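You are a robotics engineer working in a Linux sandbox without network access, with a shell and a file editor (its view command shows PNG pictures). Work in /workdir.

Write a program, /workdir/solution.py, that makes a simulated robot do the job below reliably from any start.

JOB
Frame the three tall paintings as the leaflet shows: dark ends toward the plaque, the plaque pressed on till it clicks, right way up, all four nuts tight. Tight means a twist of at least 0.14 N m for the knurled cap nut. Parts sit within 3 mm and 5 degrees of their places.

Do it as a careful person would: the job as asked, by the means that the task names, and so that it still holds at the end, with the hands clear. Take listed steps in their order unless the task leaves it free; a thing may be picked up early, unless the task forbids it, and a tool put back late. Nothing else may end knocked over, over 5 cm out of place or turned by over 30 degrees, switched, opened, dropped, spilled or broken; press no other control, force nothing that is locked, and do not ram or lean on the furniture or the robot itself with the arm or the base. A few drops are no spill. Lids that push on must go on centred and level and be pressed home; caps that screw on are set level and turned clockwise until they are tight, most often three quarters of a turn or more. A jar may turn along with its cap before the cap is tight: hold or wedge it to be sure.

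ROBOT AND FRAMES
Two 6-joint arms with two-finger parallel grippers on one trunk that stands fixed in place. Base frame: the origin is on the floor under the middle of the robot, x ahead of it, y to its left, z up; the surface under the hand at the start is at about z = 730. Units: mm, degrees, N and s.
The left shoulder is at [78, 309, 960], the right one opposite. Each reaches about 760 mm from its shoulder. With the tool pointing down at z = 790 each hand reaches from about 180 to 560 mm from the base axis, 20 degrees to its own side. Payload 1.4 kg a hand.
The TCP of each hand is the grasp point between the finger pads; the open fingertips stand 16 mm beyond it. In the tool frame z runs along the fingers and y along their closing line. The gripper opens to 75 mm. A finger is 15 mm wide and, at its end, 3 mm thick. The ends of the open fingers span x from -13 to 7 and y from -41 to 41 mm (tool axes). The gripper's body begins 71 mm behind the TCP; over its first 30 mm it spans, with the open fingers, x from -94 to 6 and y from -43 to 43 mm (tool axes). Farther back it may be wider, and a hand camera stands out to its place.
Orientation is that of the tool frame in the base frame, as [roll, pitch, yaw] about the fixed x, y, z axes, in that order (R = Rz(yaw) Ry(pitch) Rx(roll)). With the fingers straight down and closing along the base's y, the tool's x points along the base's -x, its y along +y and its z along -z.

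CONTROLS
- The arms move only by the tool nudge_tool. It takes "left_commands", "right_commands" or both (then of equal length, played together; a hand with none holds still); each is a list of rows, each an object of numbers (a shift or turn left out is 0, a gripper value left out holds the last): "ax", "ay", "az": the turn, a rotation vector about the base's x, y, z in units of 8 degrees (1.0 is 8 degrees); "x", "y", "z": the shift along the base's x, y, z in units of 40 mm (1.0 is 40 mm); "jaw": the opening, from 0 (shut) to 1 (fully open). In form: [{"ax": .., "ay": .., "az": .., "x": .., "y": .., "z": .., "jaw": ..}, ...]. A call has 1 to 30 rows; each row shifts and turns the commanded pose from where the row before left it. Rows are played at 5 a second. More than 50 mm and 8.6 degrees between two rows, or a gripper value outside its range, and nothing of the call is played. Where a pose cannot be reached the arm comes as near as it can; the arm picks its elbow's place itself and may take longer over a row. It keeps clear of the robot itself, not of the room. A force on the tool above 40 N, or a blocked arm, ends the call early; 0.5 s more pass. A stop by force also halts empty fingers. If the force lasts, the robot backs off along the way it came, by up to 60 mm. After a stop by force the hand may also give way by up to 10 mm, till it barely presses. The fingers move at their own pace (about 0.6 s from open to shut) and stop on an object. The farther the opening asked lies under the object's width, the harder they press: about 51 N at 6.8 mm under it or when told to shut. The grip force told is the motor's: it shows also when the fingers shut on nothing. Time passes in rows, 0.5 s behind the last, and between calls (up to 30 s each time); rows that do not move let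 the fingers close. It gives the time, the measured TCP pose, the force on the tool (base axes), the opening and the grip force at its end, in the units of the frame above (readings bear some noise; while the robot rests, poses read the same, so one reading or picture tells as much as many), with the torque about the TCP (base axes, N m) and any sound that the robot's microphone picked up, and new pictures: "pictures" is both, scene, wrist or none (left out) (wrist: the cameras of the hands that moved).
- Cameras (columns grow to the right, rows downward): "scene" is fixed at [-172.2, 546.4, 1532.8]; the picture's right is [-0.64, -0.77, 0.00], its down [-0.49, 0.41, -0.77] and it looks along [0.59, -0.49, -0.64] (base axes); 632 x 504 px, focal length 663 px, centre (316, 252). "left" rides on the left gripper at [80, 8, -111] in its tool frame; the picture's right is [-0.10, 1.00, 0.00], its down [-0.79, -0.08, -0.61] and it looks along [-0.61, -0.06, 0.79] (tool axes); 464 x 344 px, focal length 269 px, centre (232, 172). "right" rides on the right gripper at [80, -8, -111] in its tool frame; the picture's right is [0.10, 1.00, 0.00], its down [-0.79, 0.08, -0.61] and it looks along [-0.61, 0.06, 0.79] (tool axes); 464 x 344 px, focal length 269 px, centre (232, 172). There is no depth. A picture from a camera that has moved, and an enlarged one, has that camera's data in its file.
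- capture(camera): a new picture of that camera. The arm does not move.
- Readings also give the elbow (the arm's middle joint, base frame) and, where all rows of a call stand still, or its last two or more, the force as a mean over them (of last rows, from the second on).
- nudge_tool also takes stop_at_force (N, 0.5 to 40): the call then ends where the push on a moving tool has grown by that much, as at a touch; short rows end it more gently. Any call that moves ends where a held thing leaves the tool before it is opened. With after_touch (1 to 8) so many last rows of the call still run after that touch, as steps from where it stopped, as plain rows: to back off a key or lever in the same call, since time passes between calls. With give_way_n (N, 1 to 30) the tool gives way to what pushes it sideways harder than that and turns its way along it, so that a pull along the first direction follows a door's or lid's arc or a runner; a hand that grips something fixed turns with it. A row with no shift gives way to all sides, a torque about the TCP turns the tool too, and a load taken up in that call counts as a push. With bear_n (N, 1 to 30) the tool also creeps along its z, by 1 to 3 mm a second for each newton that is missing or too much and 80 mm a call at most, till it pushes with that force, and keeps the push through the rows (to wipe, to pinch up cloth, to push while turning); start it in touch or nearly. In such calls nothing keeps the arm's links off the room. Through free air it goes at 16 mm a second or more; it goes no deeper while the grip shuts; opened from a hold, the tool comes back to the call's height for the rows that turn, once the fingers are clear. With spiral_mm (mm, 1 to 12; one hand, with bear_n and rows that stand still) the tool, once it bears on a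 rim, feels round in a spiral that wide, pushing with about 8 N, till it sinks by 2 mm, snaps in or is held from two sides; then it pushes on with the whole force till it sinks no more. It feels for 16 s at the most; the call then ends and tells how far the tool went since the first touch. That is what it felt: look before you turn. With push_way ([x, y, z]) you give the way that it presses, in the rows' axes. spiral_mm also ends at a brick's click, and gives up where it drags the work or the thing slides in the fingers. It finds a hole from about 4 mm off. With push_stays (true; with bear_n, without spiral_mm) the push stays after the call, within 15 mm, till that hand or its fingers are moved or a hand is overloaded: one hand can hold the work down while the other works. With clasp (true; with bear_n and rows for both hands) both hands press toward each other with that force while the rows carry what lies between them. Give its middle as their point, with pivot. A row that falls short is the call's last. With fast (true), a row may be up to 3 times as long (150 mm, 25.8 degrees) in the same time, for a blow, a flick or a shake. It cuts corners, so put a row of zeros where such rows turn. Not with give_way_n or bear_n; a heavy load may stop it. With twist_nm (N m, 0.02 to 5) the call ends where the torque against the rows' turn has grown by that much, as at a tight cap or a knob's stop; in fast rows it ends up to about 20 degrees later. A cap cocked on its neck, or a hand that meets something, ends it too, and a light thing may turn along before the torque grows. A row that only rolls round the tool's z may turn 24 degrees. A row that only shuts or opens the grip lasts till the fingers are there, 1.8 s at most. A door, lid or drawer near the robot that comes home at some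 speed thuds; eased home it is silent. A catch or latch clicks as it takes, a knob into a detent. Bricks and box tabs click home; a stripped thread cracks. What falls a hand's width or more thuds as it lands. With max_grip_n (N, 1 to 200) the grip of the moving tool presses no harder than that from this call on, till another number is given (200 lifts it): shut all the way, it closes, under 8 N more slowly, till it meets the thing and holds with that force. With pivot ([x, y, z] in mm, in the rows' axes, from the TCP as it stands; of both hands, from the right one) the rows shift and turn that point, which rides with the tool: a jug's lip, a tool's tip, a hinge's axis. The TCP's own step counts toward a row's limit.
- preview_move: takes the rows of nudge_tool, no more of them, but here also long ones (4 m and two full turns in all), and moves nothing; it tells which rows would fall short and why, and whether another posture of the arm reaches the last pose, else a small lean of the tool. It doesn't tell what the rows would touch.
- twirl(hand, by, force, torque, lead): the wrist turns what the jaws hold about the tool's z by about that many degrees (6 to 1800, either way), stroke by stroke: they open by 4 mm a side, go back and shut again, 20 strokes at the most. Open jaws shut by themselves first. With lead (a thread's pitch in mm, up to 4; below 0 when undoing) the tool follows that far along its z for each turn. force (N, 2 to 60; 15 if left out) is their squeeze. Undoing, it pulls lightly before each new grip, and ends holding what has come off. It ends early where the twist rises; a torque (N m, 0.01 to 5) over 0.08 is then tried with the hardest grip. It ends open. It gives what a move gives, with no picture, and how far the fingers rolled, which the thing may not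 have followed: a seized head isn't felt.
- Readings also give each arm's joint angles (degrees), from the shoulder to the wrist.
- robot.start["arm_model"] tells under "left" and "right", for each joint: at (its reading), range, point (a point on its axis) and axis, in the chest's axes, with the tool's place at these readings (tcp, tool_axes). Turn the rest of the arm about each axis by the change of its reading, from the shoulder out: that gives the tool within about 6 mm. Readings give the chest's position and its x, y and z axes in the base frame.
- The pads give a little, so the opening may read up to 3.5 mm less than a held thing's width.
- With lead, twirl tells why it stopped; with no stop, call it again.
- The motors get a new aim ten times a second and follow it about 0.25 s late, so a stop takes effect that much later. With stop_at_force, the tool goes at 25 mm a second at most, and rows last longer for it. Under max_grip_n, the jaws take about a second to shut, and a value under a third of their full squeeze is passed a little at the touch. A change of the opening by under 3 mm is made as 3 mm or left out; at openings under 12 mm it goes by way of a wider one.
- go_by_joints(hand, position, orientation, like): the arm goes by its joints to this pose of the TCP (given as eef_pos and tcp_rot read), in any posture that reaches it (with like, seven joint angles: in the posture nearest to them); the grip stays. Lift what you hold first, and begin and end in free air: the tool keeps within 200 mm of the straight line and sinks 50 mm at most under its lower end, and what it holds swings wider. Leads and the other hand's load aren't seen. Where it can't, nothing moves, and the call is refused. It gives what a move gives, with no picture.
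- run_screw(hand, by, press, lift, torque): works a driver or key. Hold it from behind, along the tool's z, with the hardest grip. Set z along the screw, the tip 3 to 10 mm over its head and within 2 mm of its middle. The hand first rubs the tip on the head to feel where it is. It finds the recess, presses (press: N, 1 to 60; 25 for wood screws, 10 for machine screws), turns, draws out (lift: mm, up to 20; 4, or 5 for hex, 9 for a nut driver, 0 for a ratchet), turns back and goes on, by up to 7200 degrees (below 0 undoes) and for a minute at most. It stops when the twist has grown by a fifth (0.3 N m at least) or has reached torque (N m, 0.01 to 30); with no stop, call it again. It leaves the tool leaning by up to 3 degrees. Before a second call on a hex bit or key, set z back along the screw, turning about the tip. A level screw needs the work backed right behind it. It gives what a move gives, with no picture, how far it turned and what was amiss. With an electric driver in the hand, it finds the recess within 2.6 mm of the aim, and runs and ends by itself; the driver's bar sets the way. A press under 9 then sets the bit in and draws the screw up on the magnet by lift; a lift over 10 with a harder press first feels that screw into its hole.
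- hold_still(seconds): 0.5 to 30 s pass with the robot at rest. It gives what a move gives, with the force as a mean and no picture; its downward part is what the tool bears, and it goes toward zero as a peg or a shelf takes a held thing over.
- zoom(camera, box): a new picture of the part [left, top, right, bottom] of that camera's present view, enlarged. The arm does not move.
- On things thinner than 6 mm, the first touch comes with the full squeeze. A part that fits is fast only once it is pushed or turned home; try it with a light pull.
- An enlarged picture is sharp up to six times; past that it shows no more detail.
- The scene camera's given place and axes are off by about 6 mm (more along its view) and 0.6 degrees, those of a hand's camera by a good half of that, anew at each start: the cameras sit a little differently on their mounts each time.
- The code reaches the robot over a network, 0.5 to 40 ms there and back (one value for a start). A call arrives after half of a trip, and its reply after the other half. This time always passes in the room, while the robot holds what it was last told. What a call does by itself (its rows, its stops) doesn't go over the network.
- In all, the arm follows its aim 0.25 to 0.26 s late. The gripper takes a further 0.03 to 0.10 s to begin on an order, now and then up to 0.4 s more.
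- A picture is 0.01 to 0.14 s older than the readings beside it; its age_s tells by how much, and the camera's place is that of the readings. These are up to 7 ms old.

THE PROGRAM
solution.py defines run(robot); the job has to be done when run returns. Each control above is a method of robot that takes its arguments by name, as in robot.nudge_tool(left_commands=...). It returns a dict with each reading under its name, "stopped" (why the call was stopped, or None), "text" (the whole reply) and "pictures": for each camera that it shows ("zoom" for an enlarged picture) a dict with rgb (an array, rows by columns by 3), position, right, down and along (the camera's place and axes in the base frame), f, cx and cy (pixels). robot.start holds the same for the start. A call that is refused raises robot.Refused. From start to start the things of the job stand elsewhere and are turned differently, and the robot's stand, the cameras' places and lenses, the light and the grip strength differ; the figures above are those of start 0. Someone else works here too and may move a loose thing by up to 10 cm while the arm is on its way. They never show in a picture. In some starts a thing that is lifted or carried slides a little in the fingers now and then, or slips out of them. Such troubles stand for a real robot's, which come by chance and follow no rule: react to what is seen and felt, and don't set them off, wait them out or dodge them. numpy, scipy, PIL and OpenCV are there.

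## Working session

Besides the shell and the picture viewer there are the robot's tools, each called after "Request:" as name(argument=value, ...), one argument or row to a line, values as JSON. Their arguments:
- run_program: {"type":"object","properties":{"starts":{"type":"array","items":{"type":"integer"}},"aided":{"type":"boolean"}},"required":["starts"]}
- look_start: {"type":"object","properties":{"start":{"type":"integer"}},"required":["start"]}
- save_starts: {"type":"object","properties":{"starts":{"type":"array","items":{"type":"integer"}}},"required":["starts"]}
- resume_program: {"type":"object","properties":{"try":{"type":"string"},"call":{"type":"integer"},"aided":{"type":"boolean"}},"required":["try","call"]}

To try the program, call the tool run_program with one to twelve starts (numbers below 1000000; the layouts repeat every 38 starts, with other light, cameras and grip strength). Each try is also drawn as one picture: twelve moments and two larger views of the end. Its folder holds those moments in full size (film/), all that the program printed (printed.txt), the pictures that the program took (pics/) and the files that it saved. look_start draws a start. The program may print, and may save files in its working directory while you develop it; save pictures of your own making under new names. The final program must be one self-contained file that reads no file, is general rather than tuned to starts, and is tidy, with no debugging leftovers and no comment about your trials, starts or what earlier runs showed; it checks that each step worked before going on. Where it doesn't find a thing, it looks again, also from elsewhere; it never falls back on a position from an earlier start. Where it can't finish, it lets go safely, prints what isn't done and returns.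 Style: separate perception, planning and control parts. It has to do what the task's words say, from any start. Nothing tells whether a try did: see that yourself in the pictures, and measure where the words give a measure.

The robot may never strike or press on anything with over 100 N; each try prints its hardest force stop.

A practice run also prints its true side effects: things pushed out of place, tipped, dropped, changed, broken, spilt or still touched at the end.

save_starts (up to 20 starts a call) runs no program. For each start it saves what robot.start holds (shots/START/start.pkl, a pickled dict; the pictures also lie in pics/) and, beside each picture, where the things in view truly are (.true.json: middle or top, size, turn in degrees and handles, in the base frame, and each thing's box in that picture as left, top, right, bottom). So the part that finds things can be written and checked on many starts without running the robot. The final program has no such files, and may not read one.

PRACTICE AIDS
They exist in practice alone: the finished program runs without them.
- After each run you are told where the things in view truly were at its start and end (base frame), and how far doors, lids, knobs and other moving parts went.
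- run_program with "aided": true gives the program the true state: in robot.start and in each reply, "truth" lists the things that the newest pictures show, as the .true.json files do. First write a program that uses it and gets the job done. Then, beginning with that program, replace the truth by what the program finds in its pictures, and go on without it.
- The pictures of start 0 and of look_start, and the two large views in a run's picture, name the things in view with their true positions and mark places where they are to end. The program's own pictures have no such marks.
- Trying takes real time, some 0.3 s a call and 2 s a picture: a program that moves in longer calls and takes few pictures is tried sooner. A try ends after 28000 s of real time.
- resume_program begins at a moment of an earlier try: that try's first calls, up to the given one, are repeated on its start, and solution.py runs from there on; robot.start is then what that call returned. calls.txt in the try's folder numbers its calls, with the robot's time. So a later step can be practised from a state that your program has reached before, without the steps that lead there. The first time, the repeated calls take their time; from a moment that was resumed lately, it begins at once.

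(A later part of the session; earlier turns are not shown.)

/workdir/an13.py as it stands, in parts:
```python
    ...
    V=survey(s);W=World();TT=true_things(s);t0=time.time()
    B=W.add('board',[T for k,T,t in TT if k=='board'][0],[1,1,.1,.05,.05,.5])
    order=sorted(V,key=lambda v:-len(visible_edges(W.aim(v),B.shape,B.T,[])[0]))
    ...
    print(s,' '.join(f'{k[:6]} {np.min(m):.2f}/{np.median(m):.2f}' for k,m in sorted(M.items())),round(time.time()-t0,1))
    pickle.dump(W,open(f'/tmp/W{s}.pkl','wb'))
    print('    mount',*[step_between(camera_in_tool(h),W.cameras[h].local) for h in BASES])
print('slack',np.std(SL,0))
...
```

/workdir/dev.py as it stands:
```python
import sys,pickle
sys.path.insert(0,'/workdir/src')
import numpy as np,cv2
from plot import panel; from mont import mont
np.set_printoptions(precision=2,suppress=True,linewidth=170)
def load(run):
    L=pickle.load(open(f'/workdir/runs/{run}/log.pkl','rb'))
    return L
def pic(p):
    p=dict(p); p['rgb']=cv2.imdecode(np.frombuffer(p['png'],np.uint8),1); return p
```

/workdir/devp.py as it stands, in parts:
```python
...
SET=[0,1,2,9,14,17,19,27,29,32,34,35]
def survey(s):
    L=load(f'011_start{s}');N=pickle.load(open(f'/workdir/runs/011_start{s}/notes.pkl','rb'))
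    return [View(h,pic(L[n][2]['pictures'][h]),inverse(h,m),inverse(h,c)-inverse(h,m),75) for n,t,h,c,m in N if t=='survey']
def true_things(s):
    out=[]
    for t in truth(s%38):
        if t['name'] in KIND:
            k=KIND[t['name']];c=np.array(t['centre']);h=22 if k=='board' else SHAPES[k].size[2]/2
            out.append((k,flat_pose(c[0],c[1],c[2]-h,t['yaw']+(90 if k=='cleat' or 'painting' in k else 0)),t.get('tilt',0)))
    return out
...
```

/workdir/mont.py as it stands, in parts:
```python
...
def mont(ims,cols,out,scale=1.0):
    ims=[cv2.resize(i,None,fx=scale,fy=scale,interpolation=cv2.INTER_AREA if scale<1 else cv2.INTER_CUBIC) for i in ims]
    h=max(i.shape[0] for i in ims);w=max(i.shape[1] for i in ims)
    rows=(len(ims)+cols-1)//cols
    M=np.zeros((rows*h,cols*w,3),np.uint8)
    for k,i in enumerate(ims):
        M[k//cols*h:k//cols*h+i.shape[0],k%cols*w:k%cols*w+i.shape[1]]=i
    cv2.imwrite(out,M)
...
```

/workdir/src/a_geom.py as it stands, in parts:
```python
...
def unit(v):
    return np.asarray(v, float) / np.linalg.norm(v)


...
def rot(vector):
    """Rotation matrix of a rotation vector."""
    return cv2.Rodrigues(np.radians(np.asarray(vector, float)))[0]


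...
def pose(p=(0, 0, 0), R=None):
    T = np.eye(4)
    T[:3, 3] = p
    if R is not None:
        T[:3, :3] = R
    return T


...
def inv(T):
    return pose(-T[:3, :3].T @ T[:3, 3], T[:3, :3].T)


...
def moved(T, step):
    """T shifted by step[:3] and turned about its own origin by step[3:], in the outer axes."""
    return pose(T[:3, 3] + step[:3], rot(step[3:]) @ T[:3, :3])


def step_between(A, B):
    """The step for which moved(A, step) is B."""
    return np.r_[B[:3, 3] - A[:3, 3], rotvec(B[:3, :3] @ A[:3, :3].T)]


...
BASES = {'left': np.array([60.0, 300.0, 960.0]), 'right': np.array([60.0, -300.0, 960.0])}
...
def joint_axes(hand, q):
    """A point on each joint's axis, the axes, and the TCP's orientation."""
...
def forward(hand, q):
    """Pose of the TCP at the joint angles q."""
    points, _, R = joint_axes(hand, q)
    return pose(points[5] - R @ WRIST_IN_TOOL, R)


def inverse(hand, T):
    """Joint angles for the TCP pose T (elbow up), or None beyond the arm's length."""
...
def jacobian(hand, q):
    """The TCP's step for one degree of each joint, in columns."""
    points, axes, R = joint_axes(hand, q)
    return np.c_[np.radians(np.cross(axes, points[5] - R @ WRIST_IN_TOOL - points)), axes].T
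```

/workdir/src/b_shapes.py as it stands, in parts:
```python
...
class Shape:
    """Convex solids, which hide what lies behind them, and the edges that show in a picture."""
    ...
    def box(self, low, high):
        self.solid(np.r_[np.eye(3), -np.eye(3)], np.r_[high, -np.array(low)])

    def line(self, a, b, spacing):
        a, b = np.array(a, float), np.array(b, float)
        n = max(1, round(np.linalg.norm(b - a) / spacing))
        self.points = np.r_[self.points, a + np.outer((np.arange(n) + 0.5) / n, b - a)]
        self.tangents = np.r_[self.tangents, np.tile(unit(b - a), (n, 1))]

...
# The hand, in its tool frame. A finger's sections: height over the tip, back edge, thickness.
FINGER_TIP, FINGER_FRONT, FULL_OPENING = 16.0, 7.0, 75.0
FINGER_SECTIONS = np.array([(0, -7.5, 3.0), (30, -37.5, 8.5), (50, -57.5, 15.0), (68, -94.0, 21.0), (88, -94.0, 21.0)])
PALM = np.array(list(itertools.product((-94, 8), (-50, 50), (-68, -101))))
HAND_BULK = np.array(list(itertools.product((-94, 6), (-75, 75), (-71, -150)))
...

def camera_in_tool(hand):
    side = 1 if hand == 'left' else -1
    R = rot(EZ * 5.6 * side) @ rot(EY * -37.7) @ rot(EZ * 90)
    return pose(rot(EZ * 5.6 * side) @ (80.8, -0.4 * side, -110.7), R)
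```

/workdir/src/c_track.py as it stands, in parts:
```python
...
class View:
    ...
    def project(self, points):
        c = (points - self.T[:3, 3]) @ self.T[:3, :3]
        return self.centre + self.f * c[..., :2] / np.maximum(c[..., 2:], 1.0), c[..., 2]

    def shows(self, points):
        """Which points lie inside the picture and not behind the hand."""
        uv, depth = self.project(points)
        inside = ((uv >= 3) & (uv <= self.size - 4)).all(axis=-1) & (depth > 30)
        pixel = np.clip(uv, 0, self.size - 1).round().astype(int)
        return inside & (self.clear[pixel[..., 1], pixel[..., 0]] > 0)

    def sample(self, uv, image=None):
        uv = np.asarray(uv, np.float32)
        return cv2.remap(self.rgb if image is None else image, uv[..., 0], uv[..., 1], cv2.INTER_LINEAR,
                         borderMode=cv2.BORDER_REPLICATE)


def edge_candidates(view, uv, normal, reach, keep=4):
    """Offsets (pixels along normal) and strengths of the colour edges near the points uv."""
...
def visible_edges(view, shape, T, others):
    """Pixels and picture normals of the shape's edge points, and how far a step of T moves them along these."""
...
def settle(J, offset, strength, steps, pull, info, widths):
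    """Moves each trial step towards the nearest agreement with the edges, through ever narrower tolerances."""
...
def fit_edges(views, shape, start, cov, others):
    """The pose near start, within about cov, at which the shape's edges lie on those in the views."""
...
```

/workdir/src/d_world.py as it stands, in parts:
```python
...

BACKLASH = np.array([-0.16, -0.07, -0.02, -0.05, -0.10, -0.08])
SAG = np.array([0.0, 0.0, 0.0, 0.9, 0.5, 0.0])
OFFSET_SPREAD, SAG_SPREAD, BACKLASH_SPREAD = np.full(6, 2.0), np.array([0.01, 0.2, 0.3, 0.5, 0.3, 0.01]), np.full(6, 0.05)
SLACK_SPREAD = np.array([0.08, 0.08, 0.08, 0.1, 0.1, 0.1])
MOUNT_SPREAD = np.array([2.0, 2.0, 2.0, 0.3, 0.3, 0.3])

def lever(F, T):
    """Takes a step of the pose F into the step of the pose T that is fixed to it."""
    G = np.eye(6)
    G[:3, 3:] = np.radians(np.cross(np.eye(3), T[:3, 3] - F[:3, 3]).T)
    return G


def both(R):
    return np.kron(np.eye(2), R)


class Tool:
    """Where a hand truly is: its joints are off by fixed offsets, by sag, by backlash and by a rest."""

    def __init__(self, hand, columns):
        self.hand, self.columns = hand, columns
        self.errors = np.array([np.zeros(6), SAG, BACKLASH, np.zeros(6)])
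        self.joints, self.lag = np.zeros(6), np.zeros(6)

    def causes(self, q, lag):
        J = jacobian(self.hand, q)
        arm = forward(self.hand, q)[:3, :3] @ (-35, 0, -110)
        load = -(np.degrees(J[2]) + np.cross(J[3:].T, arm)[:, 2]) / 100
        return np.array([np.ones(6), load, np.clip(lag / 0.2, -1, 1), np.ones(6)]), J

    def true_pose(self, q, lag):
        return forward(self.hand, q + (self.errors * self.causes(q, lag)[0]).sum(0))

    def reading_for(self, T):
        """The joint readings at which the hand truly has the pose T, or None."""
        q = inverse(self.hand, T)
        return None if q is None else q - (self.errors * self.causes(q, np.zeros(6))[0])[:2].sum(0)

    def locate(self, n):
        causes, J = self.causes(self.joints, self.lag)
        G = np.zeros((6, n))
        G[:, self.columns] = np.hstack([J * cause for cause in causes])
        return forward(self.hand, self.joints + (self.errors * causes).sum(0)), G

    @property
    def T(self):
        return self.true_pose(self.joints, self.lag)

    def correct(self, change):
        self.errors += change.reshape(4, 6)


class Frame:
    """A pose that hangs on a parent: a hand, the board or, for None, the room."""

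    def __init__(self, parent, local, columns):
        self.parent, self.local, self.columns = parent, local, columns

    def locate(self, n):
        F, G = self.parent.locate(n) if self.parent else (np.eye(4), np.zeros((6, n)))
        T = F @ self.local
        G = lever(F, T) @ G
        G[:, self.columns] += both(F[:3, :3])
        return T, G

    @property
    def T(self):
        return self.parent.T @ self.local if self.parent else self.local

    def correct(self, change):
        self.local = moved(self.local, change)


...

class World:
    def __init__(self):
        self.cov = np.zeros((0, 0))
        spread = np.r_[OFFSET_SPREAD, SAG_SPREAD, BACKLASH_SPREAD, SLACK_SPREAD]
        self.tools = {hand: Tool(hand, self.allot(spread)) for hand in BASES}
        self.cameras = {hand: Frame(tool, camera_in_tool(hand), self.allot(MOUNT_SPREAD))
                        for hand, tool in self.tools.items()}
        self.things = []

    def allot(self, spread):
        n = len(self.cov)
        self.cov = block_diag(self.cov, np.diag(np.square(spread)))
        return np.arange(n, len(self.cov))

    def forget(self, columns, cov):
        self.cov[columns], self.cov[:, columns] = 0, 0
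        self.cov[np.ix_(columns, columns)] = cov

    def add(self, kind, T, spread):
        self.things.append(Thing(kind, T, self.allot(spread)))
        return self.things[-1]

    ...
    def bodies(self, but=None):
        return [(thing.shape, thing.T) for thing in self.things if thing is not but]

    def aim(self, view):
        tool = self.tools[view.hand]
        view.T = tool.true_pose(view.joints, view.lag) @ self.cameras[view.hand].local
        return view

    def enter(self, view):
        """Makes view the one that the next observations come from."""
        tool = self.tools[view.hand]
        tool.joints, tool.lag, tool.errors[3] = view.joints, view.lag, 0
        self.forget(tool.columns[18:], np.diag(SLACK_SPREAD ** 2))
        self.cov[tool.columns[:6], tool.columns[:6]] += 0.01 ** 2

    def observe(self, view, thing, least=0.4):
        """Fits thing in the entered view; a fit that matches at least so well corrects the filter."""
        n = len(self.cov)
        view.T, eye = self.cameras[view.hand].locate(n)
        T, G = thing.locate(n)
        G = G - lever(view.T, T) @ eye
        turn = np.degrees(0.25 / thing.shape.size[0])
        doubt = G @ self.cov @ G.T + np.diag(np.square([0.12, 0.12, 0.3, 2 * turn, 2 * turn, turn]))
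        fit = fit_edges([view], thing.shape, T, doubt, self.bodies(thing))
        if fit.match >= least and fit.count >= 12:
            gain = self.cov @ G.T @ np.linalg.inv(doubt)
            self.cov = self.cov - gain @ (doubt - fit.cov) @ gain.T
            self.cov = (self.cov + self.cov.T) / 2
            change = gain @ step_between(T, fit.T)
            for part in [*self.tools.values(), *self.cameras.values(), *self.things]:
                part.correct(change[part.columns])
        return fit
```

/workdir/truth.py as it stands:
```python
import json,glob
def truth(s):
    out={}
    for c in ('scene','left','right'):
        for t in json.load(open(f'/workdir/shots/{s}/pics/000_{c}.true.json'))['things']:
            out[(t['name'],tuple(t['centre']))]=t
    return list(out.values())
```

View /workdir/v/a.png

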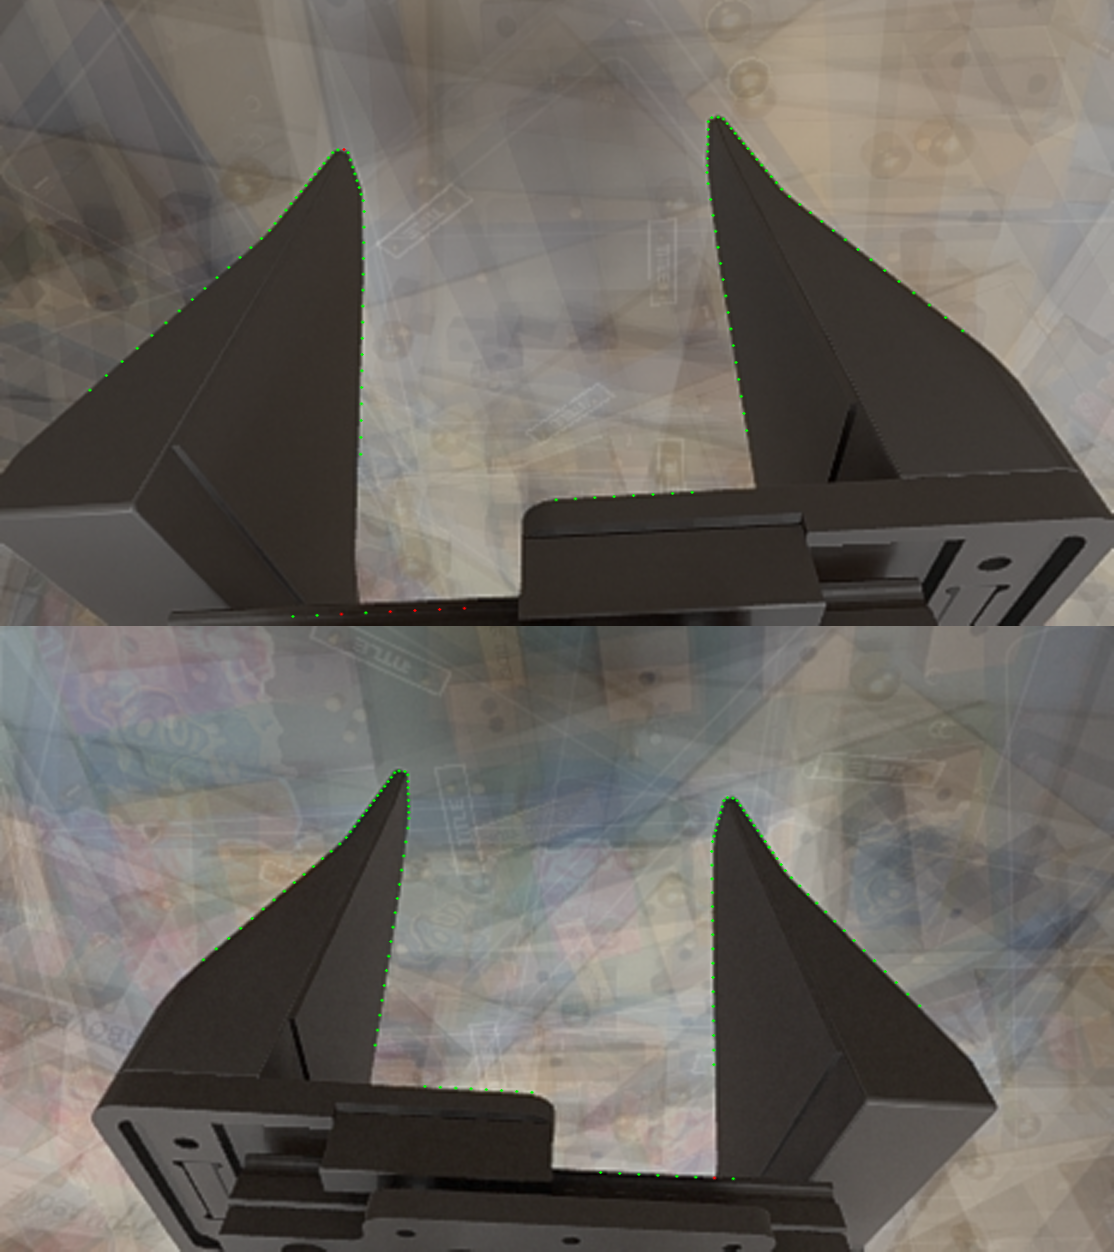

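```bash
cd /workdir; python3 - <<'EOF'
s=open('src/b_shapes.py').read()
s=s.replace('''FINGER_TIP, FINGER_FRONT, FULL_OPENING = 16.0, 7.0, 75.0
FINGER_SECTIONS = np.array([(0, -7.5, 3.0), (30, -37.5, 8.5), (50, -57.5, 15.0), (68, -94.0, 21.0), (88, -94.0, 21.0)])
PALM = np.array(list(itertools.product((-94, 8), (-50, 50), (-68, -101))))''','''FINGER_TIP, FINGER_FRONT, FULL_OPENING = 16.0, 6.0, 75.0
FINGER_SECTIONS = np.array([(0, -8.5, 3.2), (28, -36.5, 8.2), (50, -58.5, 17.5), (68, -94.0, 24.0), (88, -94.0, 26.0)])
PALM = np.array(list(itertools.product((-94, 6), (-64, 64), (-64, -101))))''')
s=s.replace('''def camera_in_tool(hand):''','''def open_hand_shape(hand):
    """The outline of the open hand as its own camera sees it."""
    shape = Shape((100, 120, 90))
    shape.box((-94, -43, -101), (-90, 43, -95))
    outline = [(6, 59.8, -45.5), (6, 45.7, -11.5), (6, 40.7, 15.8), (6, 38.0, 15.8), (-8.5, 38.4, 15.8), (-48.5, 41.2, -23.5)]
    for side in (-1, 1):
        corners = np.array(outline) * (1, side, 1)
        for a, b in zip(corners, corners[1:]):
            shape.line(a, b, 2)
    side = 1 if hand == 'left' else -1
    shape.line((6, 5 * side, -64), (6, 22 * side, -64), 2)
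    return shape


def camera_in_tool(hand):''')
open('src/b_shapes.py','w').write(s)
s=open('src/d_world.py').read()
s=s.replace("MOUNT_SPREAD = np.array([2.0, 2.0, 2.0, 0.3, 0.3, 0.3])","MOUNT_SPREAD = np.array([3.0, 3.0, 3.0, 0.3, 0.3, 0.3])")
s=s.replace('''    def aim(self, view):''','''    def fit_mount(self, views):
        """Finds the camera's place on a hand from the open fingers, which alone stay sharp in the mean of its views."""
        hand, camera = views[0].hand, self.cameras[views[0].hand]
        mean = copy.copy(views[0])
        mean.rgb, mean.T = np.mean([view.rgb for view in views], axis=0), camera_in_tool(hand)
        mean.clear = np.ones_like(mean.clear)
        G = lever(mean.T, np.eye(4))
        fit = fit_edges([mean], open_hand_shape(hand), np.eye(4), G @ np.diag(MOUNT_SPREAD ** 2) @ G.T, [])
        if fit.match > 0.55:
            camera.local = inv(fit.T) @ mean.T
            G = np.linalg.inv(G)
            self.forget(camera.columns, G @ (fit.cov + np.diag([0.3, 0.15, 0.3, 0.1, 0.1, 0.1]) ** 2) @ G.T)

    def aim(self, view):''')
open('src/d_world.py','w').write(s)
s=open('an13.py').read()
s=s.replace("    B=W.add('board'","    for h in BASES:W.fit_mount([v for v in V if v.hand==h])\n    m0={h:W.cameras[h].local for h in BASES}\n    B=W.add('board'")
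s=s.replace("step_between(camera_in_tool(h),W.cameras[h].local)","step_between(m0[h],W.cameras[h].local)")
open('an13.py','w').write(s)
EOF
python3 an13.py
cat > an17.py <<'EOF'
from devp import *
# free camera pose per view against the converged things, then batch fit of arm models
from scipy.optimize import least_squares
out=[]
for s in SET:
    W=pickle.load(open(f'/tmp/W{s}.pkl','rb'));V=survey(s);TT=true_things(s)
    for h in BASES:
        D=[];W0=World();W0.fit_mount([v for v in V if v.hand==h])
        for v in V:
            if v.hand!=h:continue
            W.aim(v);cov=np.diag([2,2,2,.6,.6,.6])**2
            # all things as one rigid body about the camera
            T=v.T
            for it,w in enumerate((4,3,2,1.5,1,1)):
                Js,Os,Ss=[],[],[]
                for t in W.things:
                    uv,n,J=visible_edges(v,t.shape,t.T,W.bodies(t))
                    if len(uv)<6:continue
                    o,st=edge_candidates(v,uv,n,9);Js.append(-J@lever(v.T,t.T));Os.append(o);Ss.append(st)
                if not Js:break
                stp,m,H=settle(np.vstack(Js),np.vstack(Os),np.vstack(Ss),np.zeros((1,6)),step_between(T,v.T),np.linalg.inv(cov),(w,w))
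                v.T=moved(v.T,stp[0])
            if Js and m.size>120 and m.mean()>.55:D.append((v.joints,v.lag,v.T,np.linalg.inv(H[0])))
        out.append((s,h,D,W0.cameras[h].local))
pickle.dump(out,open('/tmp/cams.pkl','wb'))
EOF
python3 an17.py
```

```text
0 blue p 0.46/0.63 board 0.55/0.68 cleat 0.57/0.72 long r 0.49/0.66 nut 0.39/0.59 orange 0.52/0.64 pink p 0.46/0.54 plaque 0.40/0.55 short  0.63/0.76 2.9
    mount [ 0.84  0.47  0.35  0.19 -0.43  0.05] [-0.23  0.02 -0.12  0.02 -0.12 -0.17]
1 blue p 0.57/0.65 board 0.59/0.70 cleat 0.58/0.75 long r 0.44/0.68 nut 0.11/0.58 orange 0.49/0.70 pink p 0.52/0.68 plaque 0.50/0.61 short  0.47/0.68 2.6
    mount [ 0.42 -0.18  0.07 -0.07 -0.21 -0.09] [ 0.25 -0.27  0.28 -0.11 -0.27 -0.06]
2 blue p 0.55/0.65 board 0.68/0.76 cleat 0.44/0.82 long r 0.59/0.80 nut 0.45/0.66 orange 0.68/0.72 pink p 0.55/0.72 plaque 0.58/0.63 short  0.67/0.78 2.8
    mount [-0.41  0.66 -0.21  0.18  0.06  0.23] [ 0.43  0.22  0.2   0.02 -0.2   0.06]
9 blue p 0.34/0.68 board 0.40/0.74 cleat 0.23/0.76 long r 0.65/0.80 nut 0.47/0.72 orange 0.43/0.73 pink p 0.43/0.63 plaque 0.29/0.63 short  0.71/0.81 2.6
    mount [-0.1   0.08 -0.07  0.05  0.06 -0.03] [ 0.17 -0.07 -0.21 -0.   -0.14 -0.12]
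14 blue p 0.44/0.72 board 0.65/0.74 cleat 0.56/0.82 long r 0.28/0.71 nut 0.11/0.60 orange 0.71/0.77 pink p 0.53/0.75 plaque 0.35/0.74 short  0.09/0.73 2.1
    mount [ 0.6  -0.85 -0.19 -0.28  0.05 -0.38] [ 0.05 -0.2   0.08 -0.09 -0.13 -0.01]
17 blue p 0.52/0.63 board 0.50/0.70 cleat 0.23/0.77 long r 0.12/0.78 nut 0.03/0.61 orange 0.60/0.71 pink p 0.54/0.66 plaque 0.59/0.64 short  0.09/0.70 2.4
    mount [-0.64 -0.11 -0.48 -0.09  0.11  0.11] [-0.11 -0.14  0.06 -0.01 -0.28 -0.12]
19 blue p 0.51/0.59 board 0.64/0.72 cleat 0.29/0.54 long r 0.07/0.57 nut 0.05/0.13 orange 0.48/0.58 pink p 0.21/0.30 plaque 0.36/0.45 short  0.35/0.63 2.0
    mount [ 0.44 -0.27 -0.1  -0.09 -0.07 -0.17] [-0.1   0.57 -0.26  0.13  0.14  0.07]
27 blue p 0.61/0.73 board 0.62/0.73 cleat 0.55/0.77 nut 0.46/0.70 orange 0.53/0.68 pink p 0.52/0.67 plaque 0.53/0.58 short  0.13/0.76 2.1
    mount [ 0.3   0.18  0.01  0.07 -0.05 -0.02] [ 0.37 -0.03  0.04 -0.03 -0.    0.04]
29 blue p 0.63/0.70 board 0.67/0.75 cleat 0.64/0.78 long r 0.71/0.81 nut 0.42/0.70 orange 0.45/0.75 pink p 0.56/0.71 plaque 0.56/0.69 short  0.65/0.80 2.2
    mount [ 0.23 -0.19  0.13 -0.06 -0.23 -0.02] [ 0.35  0.07  0.24 -0.   -0.13  0.06]
32 blue p 0.51/0.71 board 0.68/0.72 cleat 0.19/0.82 long r 0.70/0.81 nut 0.49/0.69 orange 0.40/0.68 pink p 0.22/0.69 plaque 0.30/0.65 short  0.68/0.82 2.1
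    mount [-0.12  0.21 -0.28  0.11  0.06 -0.03] [-0.09 -0.26  0.02 -0.11 -0.05  0.06]
34 blue p 0.63/0.72 board 0.36/0.75 cleat 0.36/0.81 long r 0.23/0.71 nut 0.37/0.67 orange 0.53/0.64 pink p 0.69/0.74 plaque 0.16/0.65 short  0.05/0.76 2.1
    mount [-0.93  0.28 -0.36  0.04  0.19  0.09] [ 0.65 -0.07  0.44 -0.07 -0.46  0.11]
35 blue p 0.55/0.69 board 0.69/0.75 cleat 0.66/0.78 long r 0.36/0.77 nut 0.45/0.69 orange 0.58/0.69 pink p 0.68/0.71 plaque 0.63/0.76 short  0.67/0.75 2.3
    mount [ 0.45  0.54  0.64  0.21 -0.34  0.3 ] [ 0.27 -0.39  0.23 -0.16 -0.25 -0.09]
slack [0.09 0.06 0.04 0.06 0.11 0.05]
```

```bash
cd /workdir; cat > an18.py <<'EOF'
from devp import *
out=pickle.load(open('/tmp/cams.pkl','rb'))
tool=Tool('left',None)
def feats(h,q,lag,M):
    tool.hand=h;c,J=tool.causes(q,lag);T=forward(h,q);C=T@M;G=lever(T,C);Jc=G@J
    pts,axes,R=joint_axes(h,q);F={}
    F['off']=Jc;F['sag']=Jc*c[1];F['back']=Jc*c[2];F['lin']=Jc*lag
    F['scale']=Jc*(q-[0,30,80,60,0,0])/50
    F['mount']=both(R)
    F['base']=lever(pose(BASES[h]),C)
    F['link']=np.array([np.r_[unit(pts[k+1]-pts[k]),0,0,0] for k in (2,3)]).T
    # arm's own weight on shoulder and elbow
    F['self']=np.array([Jc[:,1]*np.sin(np.radians(q[1])),Jc[:,2]*np.sin(np.radians(q[1]+q[2]-14)),Jc[:,3]*np.sin(np.radians(q[1]+q[2]+q[3]))]).T
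    F['sin']=np.c_[Jc*np.sin(np.radians(q)),Jc*np.cos(np.radians(q))]
    F['sin2']=np.c_[Jc*np.sin(np.radians(2*q)),Jc*np.cos(np.radians(2*q))]
    F['skew']=np.array([np.r_[np.radians(np.cross(a,C[:3,3]-pts[k])),a] for k in (1,2,3,4,5) for a in (unit(np.cross(axes[k],axes[k-1] if k>3 else unit(pts[k+1]-pts[k]))),)]+[np.r_[np.radians(np.cross(unit(pts[k+1]-pts[k]),C[:3,3]-pts[k])),unit(pts[k+1]-pts[k])] for k in (1,2,3)]).T
    return F
PRI=dict(off=2,sag=.5,back=.1,lin=.2,scale=.5,mount=np.array([.4,.3,.4,.2,.2,.2]),base=np.array([2,2,2,.4,.4,.4]),link=2,self=1,sin=1,sin2=.5,skew=.3)
prep=[]
for s,h,D,M in out:
    x=np.zeros(6)
    for it in range(3):
        A=np.vstack([feats(h,q+x,l,M)['off'] for q,l,T,c in D]);r=np.concatenate([step_between(forward(h,q+x)@M,T) for q,l,T,c in D]);w=np.tile([1,1,1,4,4,4],len(D));x+=np.linalg.lstsq(A*w[:,None],r*w,rcond=None)[0]
    prep.append(([feats(h,q+x,l,M) for q,l,T,c in D],[step_between(forward(h,q+x)@M,T) for q,l,T,c in D],[c for q,l,T,c in D],x))
print('offsets std',np.std([p[3] for p in prep],0),'mean',np.mean([p[3] for p in prep],0),'n',[len(p[0]) for p in prep])
def test(use,slack=.05,pri=PRI,verbose=False):
    ll=0;X=[];RES=[]
    for F,r,c,x0 in prep:
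        A=np.vstack([np.hstack([f[k] for k in use]) for f in F]);p=np.concatenate([np.ones(F[0][k].shape[1])*pri[k] for k in use])**2
        N=block_diag(*[2*cc+slack**2*f['off']@f['off'].T+np.diag([.15,.15,.15,.03,.03,.03])**2 for f,cc in zip(F,c)]);r=np.concatenate(r)
        S=A*p@A.T+N;a=np.linalg.solve(S,r);ll+=-.5*(r@a+np.linalg.slogdet(S)[1]);x=p*(A.T@a);X.append(x);RES.append((r-A@x).reshape(-1,6))
    print(use,slack,round(ll),np.vstack(RES).std(0))
    if verbose:
        X=np.array(X);i=0
        for k in use:n=prep[0][0][0][k].shape[1];print('   ',k,X[:,i:i+n].mean(0),X[:,i:i+n].std(0));i+=n
b=['off','mount','sag','back']
test(b,verbose=True)
for k in ('lin','scale','base','link','self','sin','sin2','skew'):test(b+[k])
test(b+['lin','scale','base','link','self','skew'],verbose=True)
EOF
python3 an18.py
```

```text
offsets std [0.74 1.51 2.4  2.51 1.45 2.81] mean [ 0.15  0.2  -0.14 -0.03 -0.19 -0.41] n [10, 11, 11, 11, 11, 11, 9, 11, 10, 11, 11, 10, 6, 8, 9, 11, 10, 10, 11, 10, 8, 11, 11, 11]
['off', 'mount', 'sag', 'back'] 0.05 -1648 [1.03 1.28 1.27 0.21 0.2  0.16]
    off [-0.01 -0.73 -0.59  0.45 -0.02 -0.  ] [0.07 0.6  1.3  0.27 0.14 0.1 ]
    mount [-0.01  0.03 -0.11 -0.01 -0.05 -0.03] [0.29 0.15 0.19 0.14 0.2  0.14]
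    sag [0.   0.24 0.05 0.5  0.37 0.02] [0.   0.14 0.6  0.5  0.41 0.03]
    back [-0.06 -0.05  0.02 -0.06 -0.14 -0.06] [0.11 0.05 0.09 0.09 0.1  0.06]
['off', 'mount', 'sag', 'back', 'lin'] 0.05 -1493 [1.01 1.24 1.25 0.21 0.19 0.15]
['off', 'mount', 'sag', 'back', 'scale'] 0.05 -1006 [0.96 1.04 1.15 0.21 0.2  0.18]
['off', 'mount', 'sag', 'back', 'base'] 0.05 -40 [0.8  0.74 0.58 0.13 0.14 0.14]
['off', 'mount', 'sag', 'back', 'link'] 0.05 -1628 [0.96 1.28 1.25 0.21 0.2  0.16]
['off', 'mount', 'sag', 'back', 'self'] 0.05 -1628 [1.04 1.28 1.26 0.21 0.21 0.16]
['off', 'mount', 'sag', 'back', 'sin'] 0.05 -995 [0.93 1.03 1.13 0.21 0.19 0.18]
['off', 'mount', 'sag', 'back', 'sin2'] 0.05 -991 [0.94 1.04 1.13 0.22 0.19 0.18]
['off', 'mount', 'sag', 'back', 'skew'] 0.05 -1470 [1.   1.22 1.24 0.2  0.19 0.14]
['off', 'mount', 'sag', 'back', 'lin', 'scale', 'base', 'link', 'self', 'skew'] 0.05 -74 [0.7  0.7  0.5  0.12 0.12 0.09]
    off [-0.03  0.41 -0.13  0.23 -0.06  0.03] [0.27 0.77 0.8  0.39 0.43 0.29]
    mount [-0.02  0.01 -0.03  0.01 -0.12 -0.01] [0.17 0.07 0.05 0.07 0.13 0.07]
    sag [0.   0.04 0.07 0.23 0.05 0.01] [0.   0.16 0.11 0.1  0.11 0.  ]
    back [-0.06 -0.02  0.01 -0.03 -0.07 -0.01] [0.04 0.03 0.04 0.03 0.04 0.03]
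    lin [-0.15 -0.05 -0.03 -0.05 -0.13 -0.11] [0.09 0.05 0.09 0.06 0.06 0.09]
    scale [-0.01  0.01  0.01 -0.19 -0.06 -0.05] [0.2  0.09 0.37 0.16 0.17 0.1 ]
    base [-0.12  0.1   0.06 -0.01 -0.6  -0.  ] [2.85 2.11 0.4  0.34 0.26 0.01]
    link [-0.1 -0.5] [0.53 0.37]
    self [ 0.04 -0.09  0.61] [0.15 0.2  0.28]
    skew [ 0.05 -0.01 -0.01 -0.   -0.12  0.01 -0.01  0.  ] [0.14 0.11 0.04 0.05 0.09 0.08 0.09 0.05]
```

```bash
cd /workdir; python3 - <<'EOF'
s=open('an18.py').read()
s=s[:s.index("b=['off'")]
s=s.replace("    if verbose:","    test.X=np.array(X)\n    if verbose:")
s+='''
PRI['base']=np.array([4,4,3,.6,.8,.4])
b=['base','off','mount','sag','back']
test(b,verbose=True)
for o,x in zip(out,test.X):print(o[0],o[1][0],x[:6])
test(['base','off','mount','sag','lin'],verbose=True)
b=b+['lin'];test(b)
for k in ('scale','link','self','sin','sin2','skew'):test(b+[k])
for sl in (.01,.025):test(b,sl)
'''
open('an18.py','w').write(s)
EOF
python3 an18.py
```

```text
offsets std [0.74 1.51 2.4  2.51 1.45 2.81] mean [ 0.15  0.2  -0.14 -0.03 -0.19 -0.41] n [10, 11, 11, 11, 11, 11, 9, 11, 10, 11, 11, 10, 6, 8, 9, 11, 10, 10, 11, 10, 8, 11, 11, 11]
['base', 'off', 'mount', 'sag', 'back'] 0.05 -18 [0.82 0.75 0.59 0.13 0.14 0.14]
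    base [-0.2   0.07 -0.01 -0.01 -0.66 -0.  ] [4.02 2.47 1.78 0.32 0.31 0.01]
    off [-0.05  0.42 -0.44  0.15 -0.02  0.05] [0.31 0.55 1.62 0.79 0.37 0.28]
    mount [-0.03  0.   -0.06  0.01 -0.14 -0.  ] [0.15 0.08 0.07 0.07 0.13 0.08]
    sag [0.   0.05 0.17 0.56 0.16 0.02] [0.   0.1  0.13 0.29 0.21 0.02]
    back [-0.1  -0.07  0.   -0.06 -0.13 -0.07] [0.05 0.02 0.03 0.04 0.03 0.04]
0 l [-1.24  2.92 -0.15  0.39 -0.65 -0.01]
0 r [ 1.45  1.43 -0.12 -0.02 -0.57 -0.01]
1 l [ 1.42  2.31  1.42  0.13 -0.74 -0.01]
1 r [-4.05 -0.3   0.09 -0.38 -0.42 -0.01]
2 l [ 1.18 -2.84  3.03 -0.12 -0.08  0.01]
2 r [-1.04 -1.38  2.42 -0.4  -0.8   0.  ]
9 l [-0.22  0.99  0.66  0.17 -0.63 -0.01]
9 r [ 1.86  1.57  0.09 -0.54 -1.2  -0.01]
14 l [ 5.25  5.51  1.88  0.58 -0.75 -0.03]
14 r [-3.64 -0.09 -0.27 -0.24 -0.49 -0.01]
17 l [ 3.68 -4.04  1.04 -0.06 -0.73  0.01]
17 r [-0.33  2.55  0.84  0.04 -0.81 -0.01]
19 l [ 6.41  2.18 -1.09  0.31 -0.99 -0.02]
19 r [ 3.37 -5.79 -6.13 -0.21 -1.55  0.03]
27 l [ 1.17  2.28  0.35  0.51 -0.62 -0.01]
27 r [-3.49 -0.98 -0.23 -0.35 -0.52 -0.  ]
29 l [-0.11  0.03 -0.85  0.11 -0.5   0.  ]
29 r [-3.68 -2.27  0.39 -0.47 -0.37  0.  ]
32 l [-0.81  1.73  0.63  0.27 -0.72 -0.01]
32 r [ 3.02 -2.32  0.9  -0.37 -0.83  0.01]
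34 l [ 5.42 -1.72 -0.84  0.2  -0.89  0.  ]
34 r [-3.77 -0.54 -1.33 -0.17 -0.08 -0.  ]
35 l [-12.42  -1.04  -3.08   0.47  -0.35   0.02]
35 r [-4.32  1.42  0.   -0.08 -0.49 -0.01]
['base', 'off', 'mount', 'sag', 'lin'] 0.05 -1 [0.81 0.71 0.57 0.12 0.15 0.13]
    base [-0.1   0.01  0.14 -0.   -0.7  -0.  ] [4.08 2.69 1.65 0.31 0.35 0.01]
    off [-0.04  0.45 -0.4   0.09 -0.03  0.04] [0.34 0.59 1.67 0.82 0.34 0.3 ]
    mount [-0.01  0.01 -0.05  0.   -0.12 -0.01] [0.15 0.08 0.06 0.07 0.14 0.08]
    sag [0.   0.05 0.17 0.5  0.06 0.01] [0.   0.11 0.11 0.29 0.2  0.02]
    lin [-0.29 -0.07 -0.04 -0.1  -0.25 -0.14] [0.11 0.04 0.08 0.07 0.1  0.07]
['base', 'off', 'mount', 'sag', 'back', 'lin'] 0.05 -11 [0.79 0.71 0.55 0.12 0.14 0.12]
['base', 'off', 'mount', 'sag', 'back', 'lin', 'scale'] 0.05 -39 [0.69 0.71 0.53 0.12 0.12 0.1 ]
['base', 'off', 'mount', 'sag', 'back', 'lin', 'link'] 0.05 -18 [0.78 0.7  0.55 0.12 0.14 0.12]
['base', 'off', 'mount', 'sag', 'back', 'lin', 'self'] 0.05 -10 [0.79 0.71 0.54 0.12 0.14 0.12]
['base', 'off', 'mount', 'sag', 'back', 'lin', 'sin'] 0.05 -98 [0.66 0.71 0.52 0.12 0.12 0.09]
['base', 'off', 'mount', 'sag', 'back', 'lin', 'sin2'] 0.05 -109 [0.67 0.71 0.51 0.12 0.12 0.09]
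['base', 'off', 'mount', 'sag', 'back', 'lin', 'skew'] 0.05 -21 [0.76 0.71 0.54 0.12 0.14 0.11]
['base', 'off', 'mount', 'sag', 'back', 'lin'] 0.01 -107 [0.87 0.78 0.62 0.13 0.15 0.12]
['base', 'off', 'mount', 'sag', 'back', 'lin'] 0.025 -48 [0.84 0.75 0.59 0.13 0.15 0.12]
```

```bash
cd /workdir; python3 - <<'EOF'
s=open('src/d_world.py').read()
a=s.index('BACKLASH =');b=s.index('MOUNT_SPREAD =')
s=s[:a]+'''# A joint's error has four causes: a fixed offset, sag under the hand's weight, give under the motor's torque and a
# rest that is new at each pose. Usual values and spreads, in degrees:
JOINT_ERRORS = np.array([(0, 0.4, 0, 0, 0, 0), (0, 0, 0.15, 0.5, 0.1, 0),
                         (-0.29, -0.07, -0.04, -0.1, -0.25, -0.14), (0, 0, 0, 0, 0, 0)])
JOINT_SPREAD = np.array([(1.2, 2, 2.8, 2.8, 2, 3), (0.01, 0.2, 0.25, 0.4, 0.3, 0.01),
                         (0.12, 0.04, 0.08, 0.07, 0.1, 0.07), (0.08, 0.07, 0.07, 0.1, 0.1, 0.1)])
STAND_TILT = {'left': (0.27, -0.7, 0), 'right': (-0.27, -0.7, 0)}
STAND_SPREAD = np.array([4.0, 3.0, 2.5, 0.25, 0.35, 0.01])
'''+s[b:]
a=s.index('class Tool:');b=s.index('class Frame:')
tool='''class Tool:
    """Where a hand truly is, given its arm's joint readings and how far these lag behind the command."""

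    def __init__(self, hand, stand, columns):
        self.hand, self.stand, self.columns = hand, stand, columns
        self.errors = JOINT_ERRORS.copy()
        self.joints, self.lag = np.zeros(6), np.zeros(6)

    def causes(self, q, lag):
        J = jacobian(self.hand, q)
        weight_at = forward(self.hand, q)[:3, :3] @ (-35, 0, -110)
        load = -(np.degrees(J[2]) + np.cross(J[3:].T, weight_at)[:, 2]) / 100
        return np.array([np.ones(6), load, np.clip(lag, -4, 4), np.ones(6)])

    def footing(self):
        return self.stand.T @ pose(-BASES[self.hand])

    def true_pose(self, q, lag):
        return self.footing() @ forward(self.hand, q + (self.errors * self.causes(q, lag)).sum(0))

    def reading_for(self, T, lag=np.zeros(6)):
        """The joint readings at which the hand truly has the pose T, or None."""
        q = inverse(self.hand, inv(self.footing()) @ T)
        return None if q is None else q - (self.errors * self.causes(q, lag)).sum(0)

    def locate(self, n):
        F, G = self.stand.locate(n)
        T, causes = self.T, self.causes(self.joints, self.lag)
        J = jacobian(self.hand, self.joints + (self.errors * causes).sum(0))
        G = lever(F, T) @ G
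        G[:, self.columns] = np.hstack([J * cause for cause in causes])
        return T, G

    @property
    def T(self):
        return self.true_pose(self.joints, self.lag)

    def correct(self, change):
        self.errors += change.reshape(4, 6)


'''
s=s[:a]+s[b:]
s=s.replace('class World:',tool+'class World:')
s=s.replace('''        spread = np.r_[OFFSET_SPREAD, SAG_SPREAD, BACKLASH_SPREAD, SLACK_SPREAD]
        self.tools = {hand: Tool(hand, self.allot(spread)) for hand in BASES}
''','''        self.stands = {hand: Frame(None, pose(BASES[hand], rot(STAND_TILT[hand])), self.allot(STAND_SPREAD))
                       for hand in BASES}
        self.tools = {hand: Tool(hand, stand, self.allot(JOINT_SPREAD.ravel())) for hand, stand in self.stands.items()}
''')
s=s.replace('np.diag(SLACK_SPREAD ** 2)','np.diag(JOINT_SPREAD[3] ** 2)')
s=s.replace('[*self.tools.values(),','[*self.stands.values(), *self.tools.values(),')
s=s.replace('''        tool = self.tools[view.hand]
        view.T = tool.true_pose(view.joints, view.lag) @ self.cameras[view.hand].local''','''        tool = self.tools[view.hand]
        tool.errors[3] = 0
        view.T = tool.true_pose(view.joints, view.lag) @ self.cameras[view.hand].local''')
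open('src/d_world.py','w').write(s)
EOF
python3 an13.py | grep -v mount; cat > an19.py <<'EOF'
from devp import *
X,Y=np.meshgrid(np.arange(760,200,-2.),np.arange(600,-620,-2.),indexing='ij')
ims=[]
for s in (19,14,9,34):
    W=pickle.load(open(f'/tmp/W{s}.pkl','rb'));V=survey(s);P=np.stack([X,Y,X*0+754],-1)
    acc=0;ws=1e-6
    for v in V:
        W.aim(v);uv,d=v.project(P);r=P-v.T[:3,3];w=v.shows(P)*(-r[...,2]/np.linalg.norm(r,axis=2))**12
        acc=acc+v.sample(uv)*w[...,None];ws=ws+w
    m=acc/ws[...,None];l=np.log(m+8);a,b=l[...,0]-l[...,1],l[...,1]-l[...,2]
    hue=np.degrees(np.arctan2(b,a));sat=np.hypot(a,b)
    ims+=[m[...,::-1].astype(np.uint8),cv2.applyColorMap(np.clip((hue-20)*255/70,0,255).astype(np.uint8),cv2.COLORMAP_TURBO)*(sat>.15)[...,None].astype(np.uint8),cv2.applyColorMap(np.clip(sat*200,0,255).astype(np.uint8),cv2.COLORMAP_TURBO)]
mont(ims,3,'v/a.png')
EOF
python3 an19.py
```

```text
0 blue p 0.47/0.62 board 0.56/0.69 cleat 0.57/0.72 long r 0.49/0.69 nut 0.41/0.59 orange 0.54/0.64 pink p 0.46/0.54 plaque 0.45/0.57 short  0.63/0.76 2.7
1 blue p 0.57/0.66 board 0.60/0.71 cleat 0.58/0.74 long r 0.52/0.68 nut 0.33/0.62 orange 0.51/0.73 pink p 0.51/0.69 plaque 0.60/0.61 short  0.49/0.71 2.9
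2 blue p 0.57/0.66 board 0.68/0.77 cleat 0.48/0.82 long r 0.61/0.80 nut 0.44/0.65 orange 0.68/0.72 pink p 0.55/0.72 plaque 0.58/0.61 short  0.64/0.80 3.2
9 blue p 0.62/0.78 board 0.64/0.75 cleat 0.61/0.83 long r 0.65/0.80 nut 0.49/0.71 orange 0.64/0.74 pink p 0.50/0.71 plaque 0.59/0.64 short  0.73/0.81 2.9
14 blue p 0.19/0.75 board 0.64/0.74 cleat 0.21/0.82 long r 0.65/0.81 nut 0.43/0.65 orange 0.75/0.78 pink p 0.18/0.79 plaque 0.14/0.77 short  0.64/0.77 2.5
17 blue p 0.53/0.65 board 0.66/0.73 cleat 0.62/0.77 long r 0.58/0.77 nut 0.43/0.69 orange 0.68/0.72 pink p 0.55/0.66 plaque 0.60/0.63 short  0.62/0.73 2.7
19 blue p 0.59/0.75 board 0.62/0.71 cleat 0.63/0.85 long r 0.62/0.75 nut 0.43/0.68 orange 0.74/0.79 pink p 0.59/0.72 plaque 0.45/0.57 short  0.68/0.76 2.4
27 blue p 0.61/0.75 board 0.63/0.74 cleat 0.54/0.82 nut 0.44/0.71 orange 0.55/0.69 pink p 0.52/0.72 plaque 0.56/0.59 short  0.59/0.78 2.5
29 blue p 0.63/0.70 board 0.67/0.75 cleat 0.65/0.79 long r 0.71/0.81 nut 0.43/0.69 orange 0.48/0.75 pink p 0.59/0.70 plaque 0.61/0.69 short  0.66/0.81 2.7
32 blue p 0.51/0.72 board 0.68/0.73 cleat 0.60/0.83 long r 0.69/0.82 nut 0.51/0.74 orange 0.63/0.74 pink p 0.59/0.70 plaque 0.60/0.74 short  0.70/0.82 2.5
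34 blue p 0.65/0.73 board 0.65/0.76 cleat 0.34/0.83 long r 0.65/0.74 nut 0.38/0.67 orange 0.60/0.71 pink p 0.70/0.75 plaque 0.15/0.62 short  0.52/0.81 2.5
35 blue p 0.56/0.70 board 0.70/0.76 cleat 0.66/0.78 long r 0.74/0.81 nut 0.50/0.72 orange 0.62/0.73 pink p 0.69/0.73 plaque 0.68/0.77 short  0.66/0.79 2.6
slack [0.04 0.02 0.01 0.03 0.03 0.03]
```

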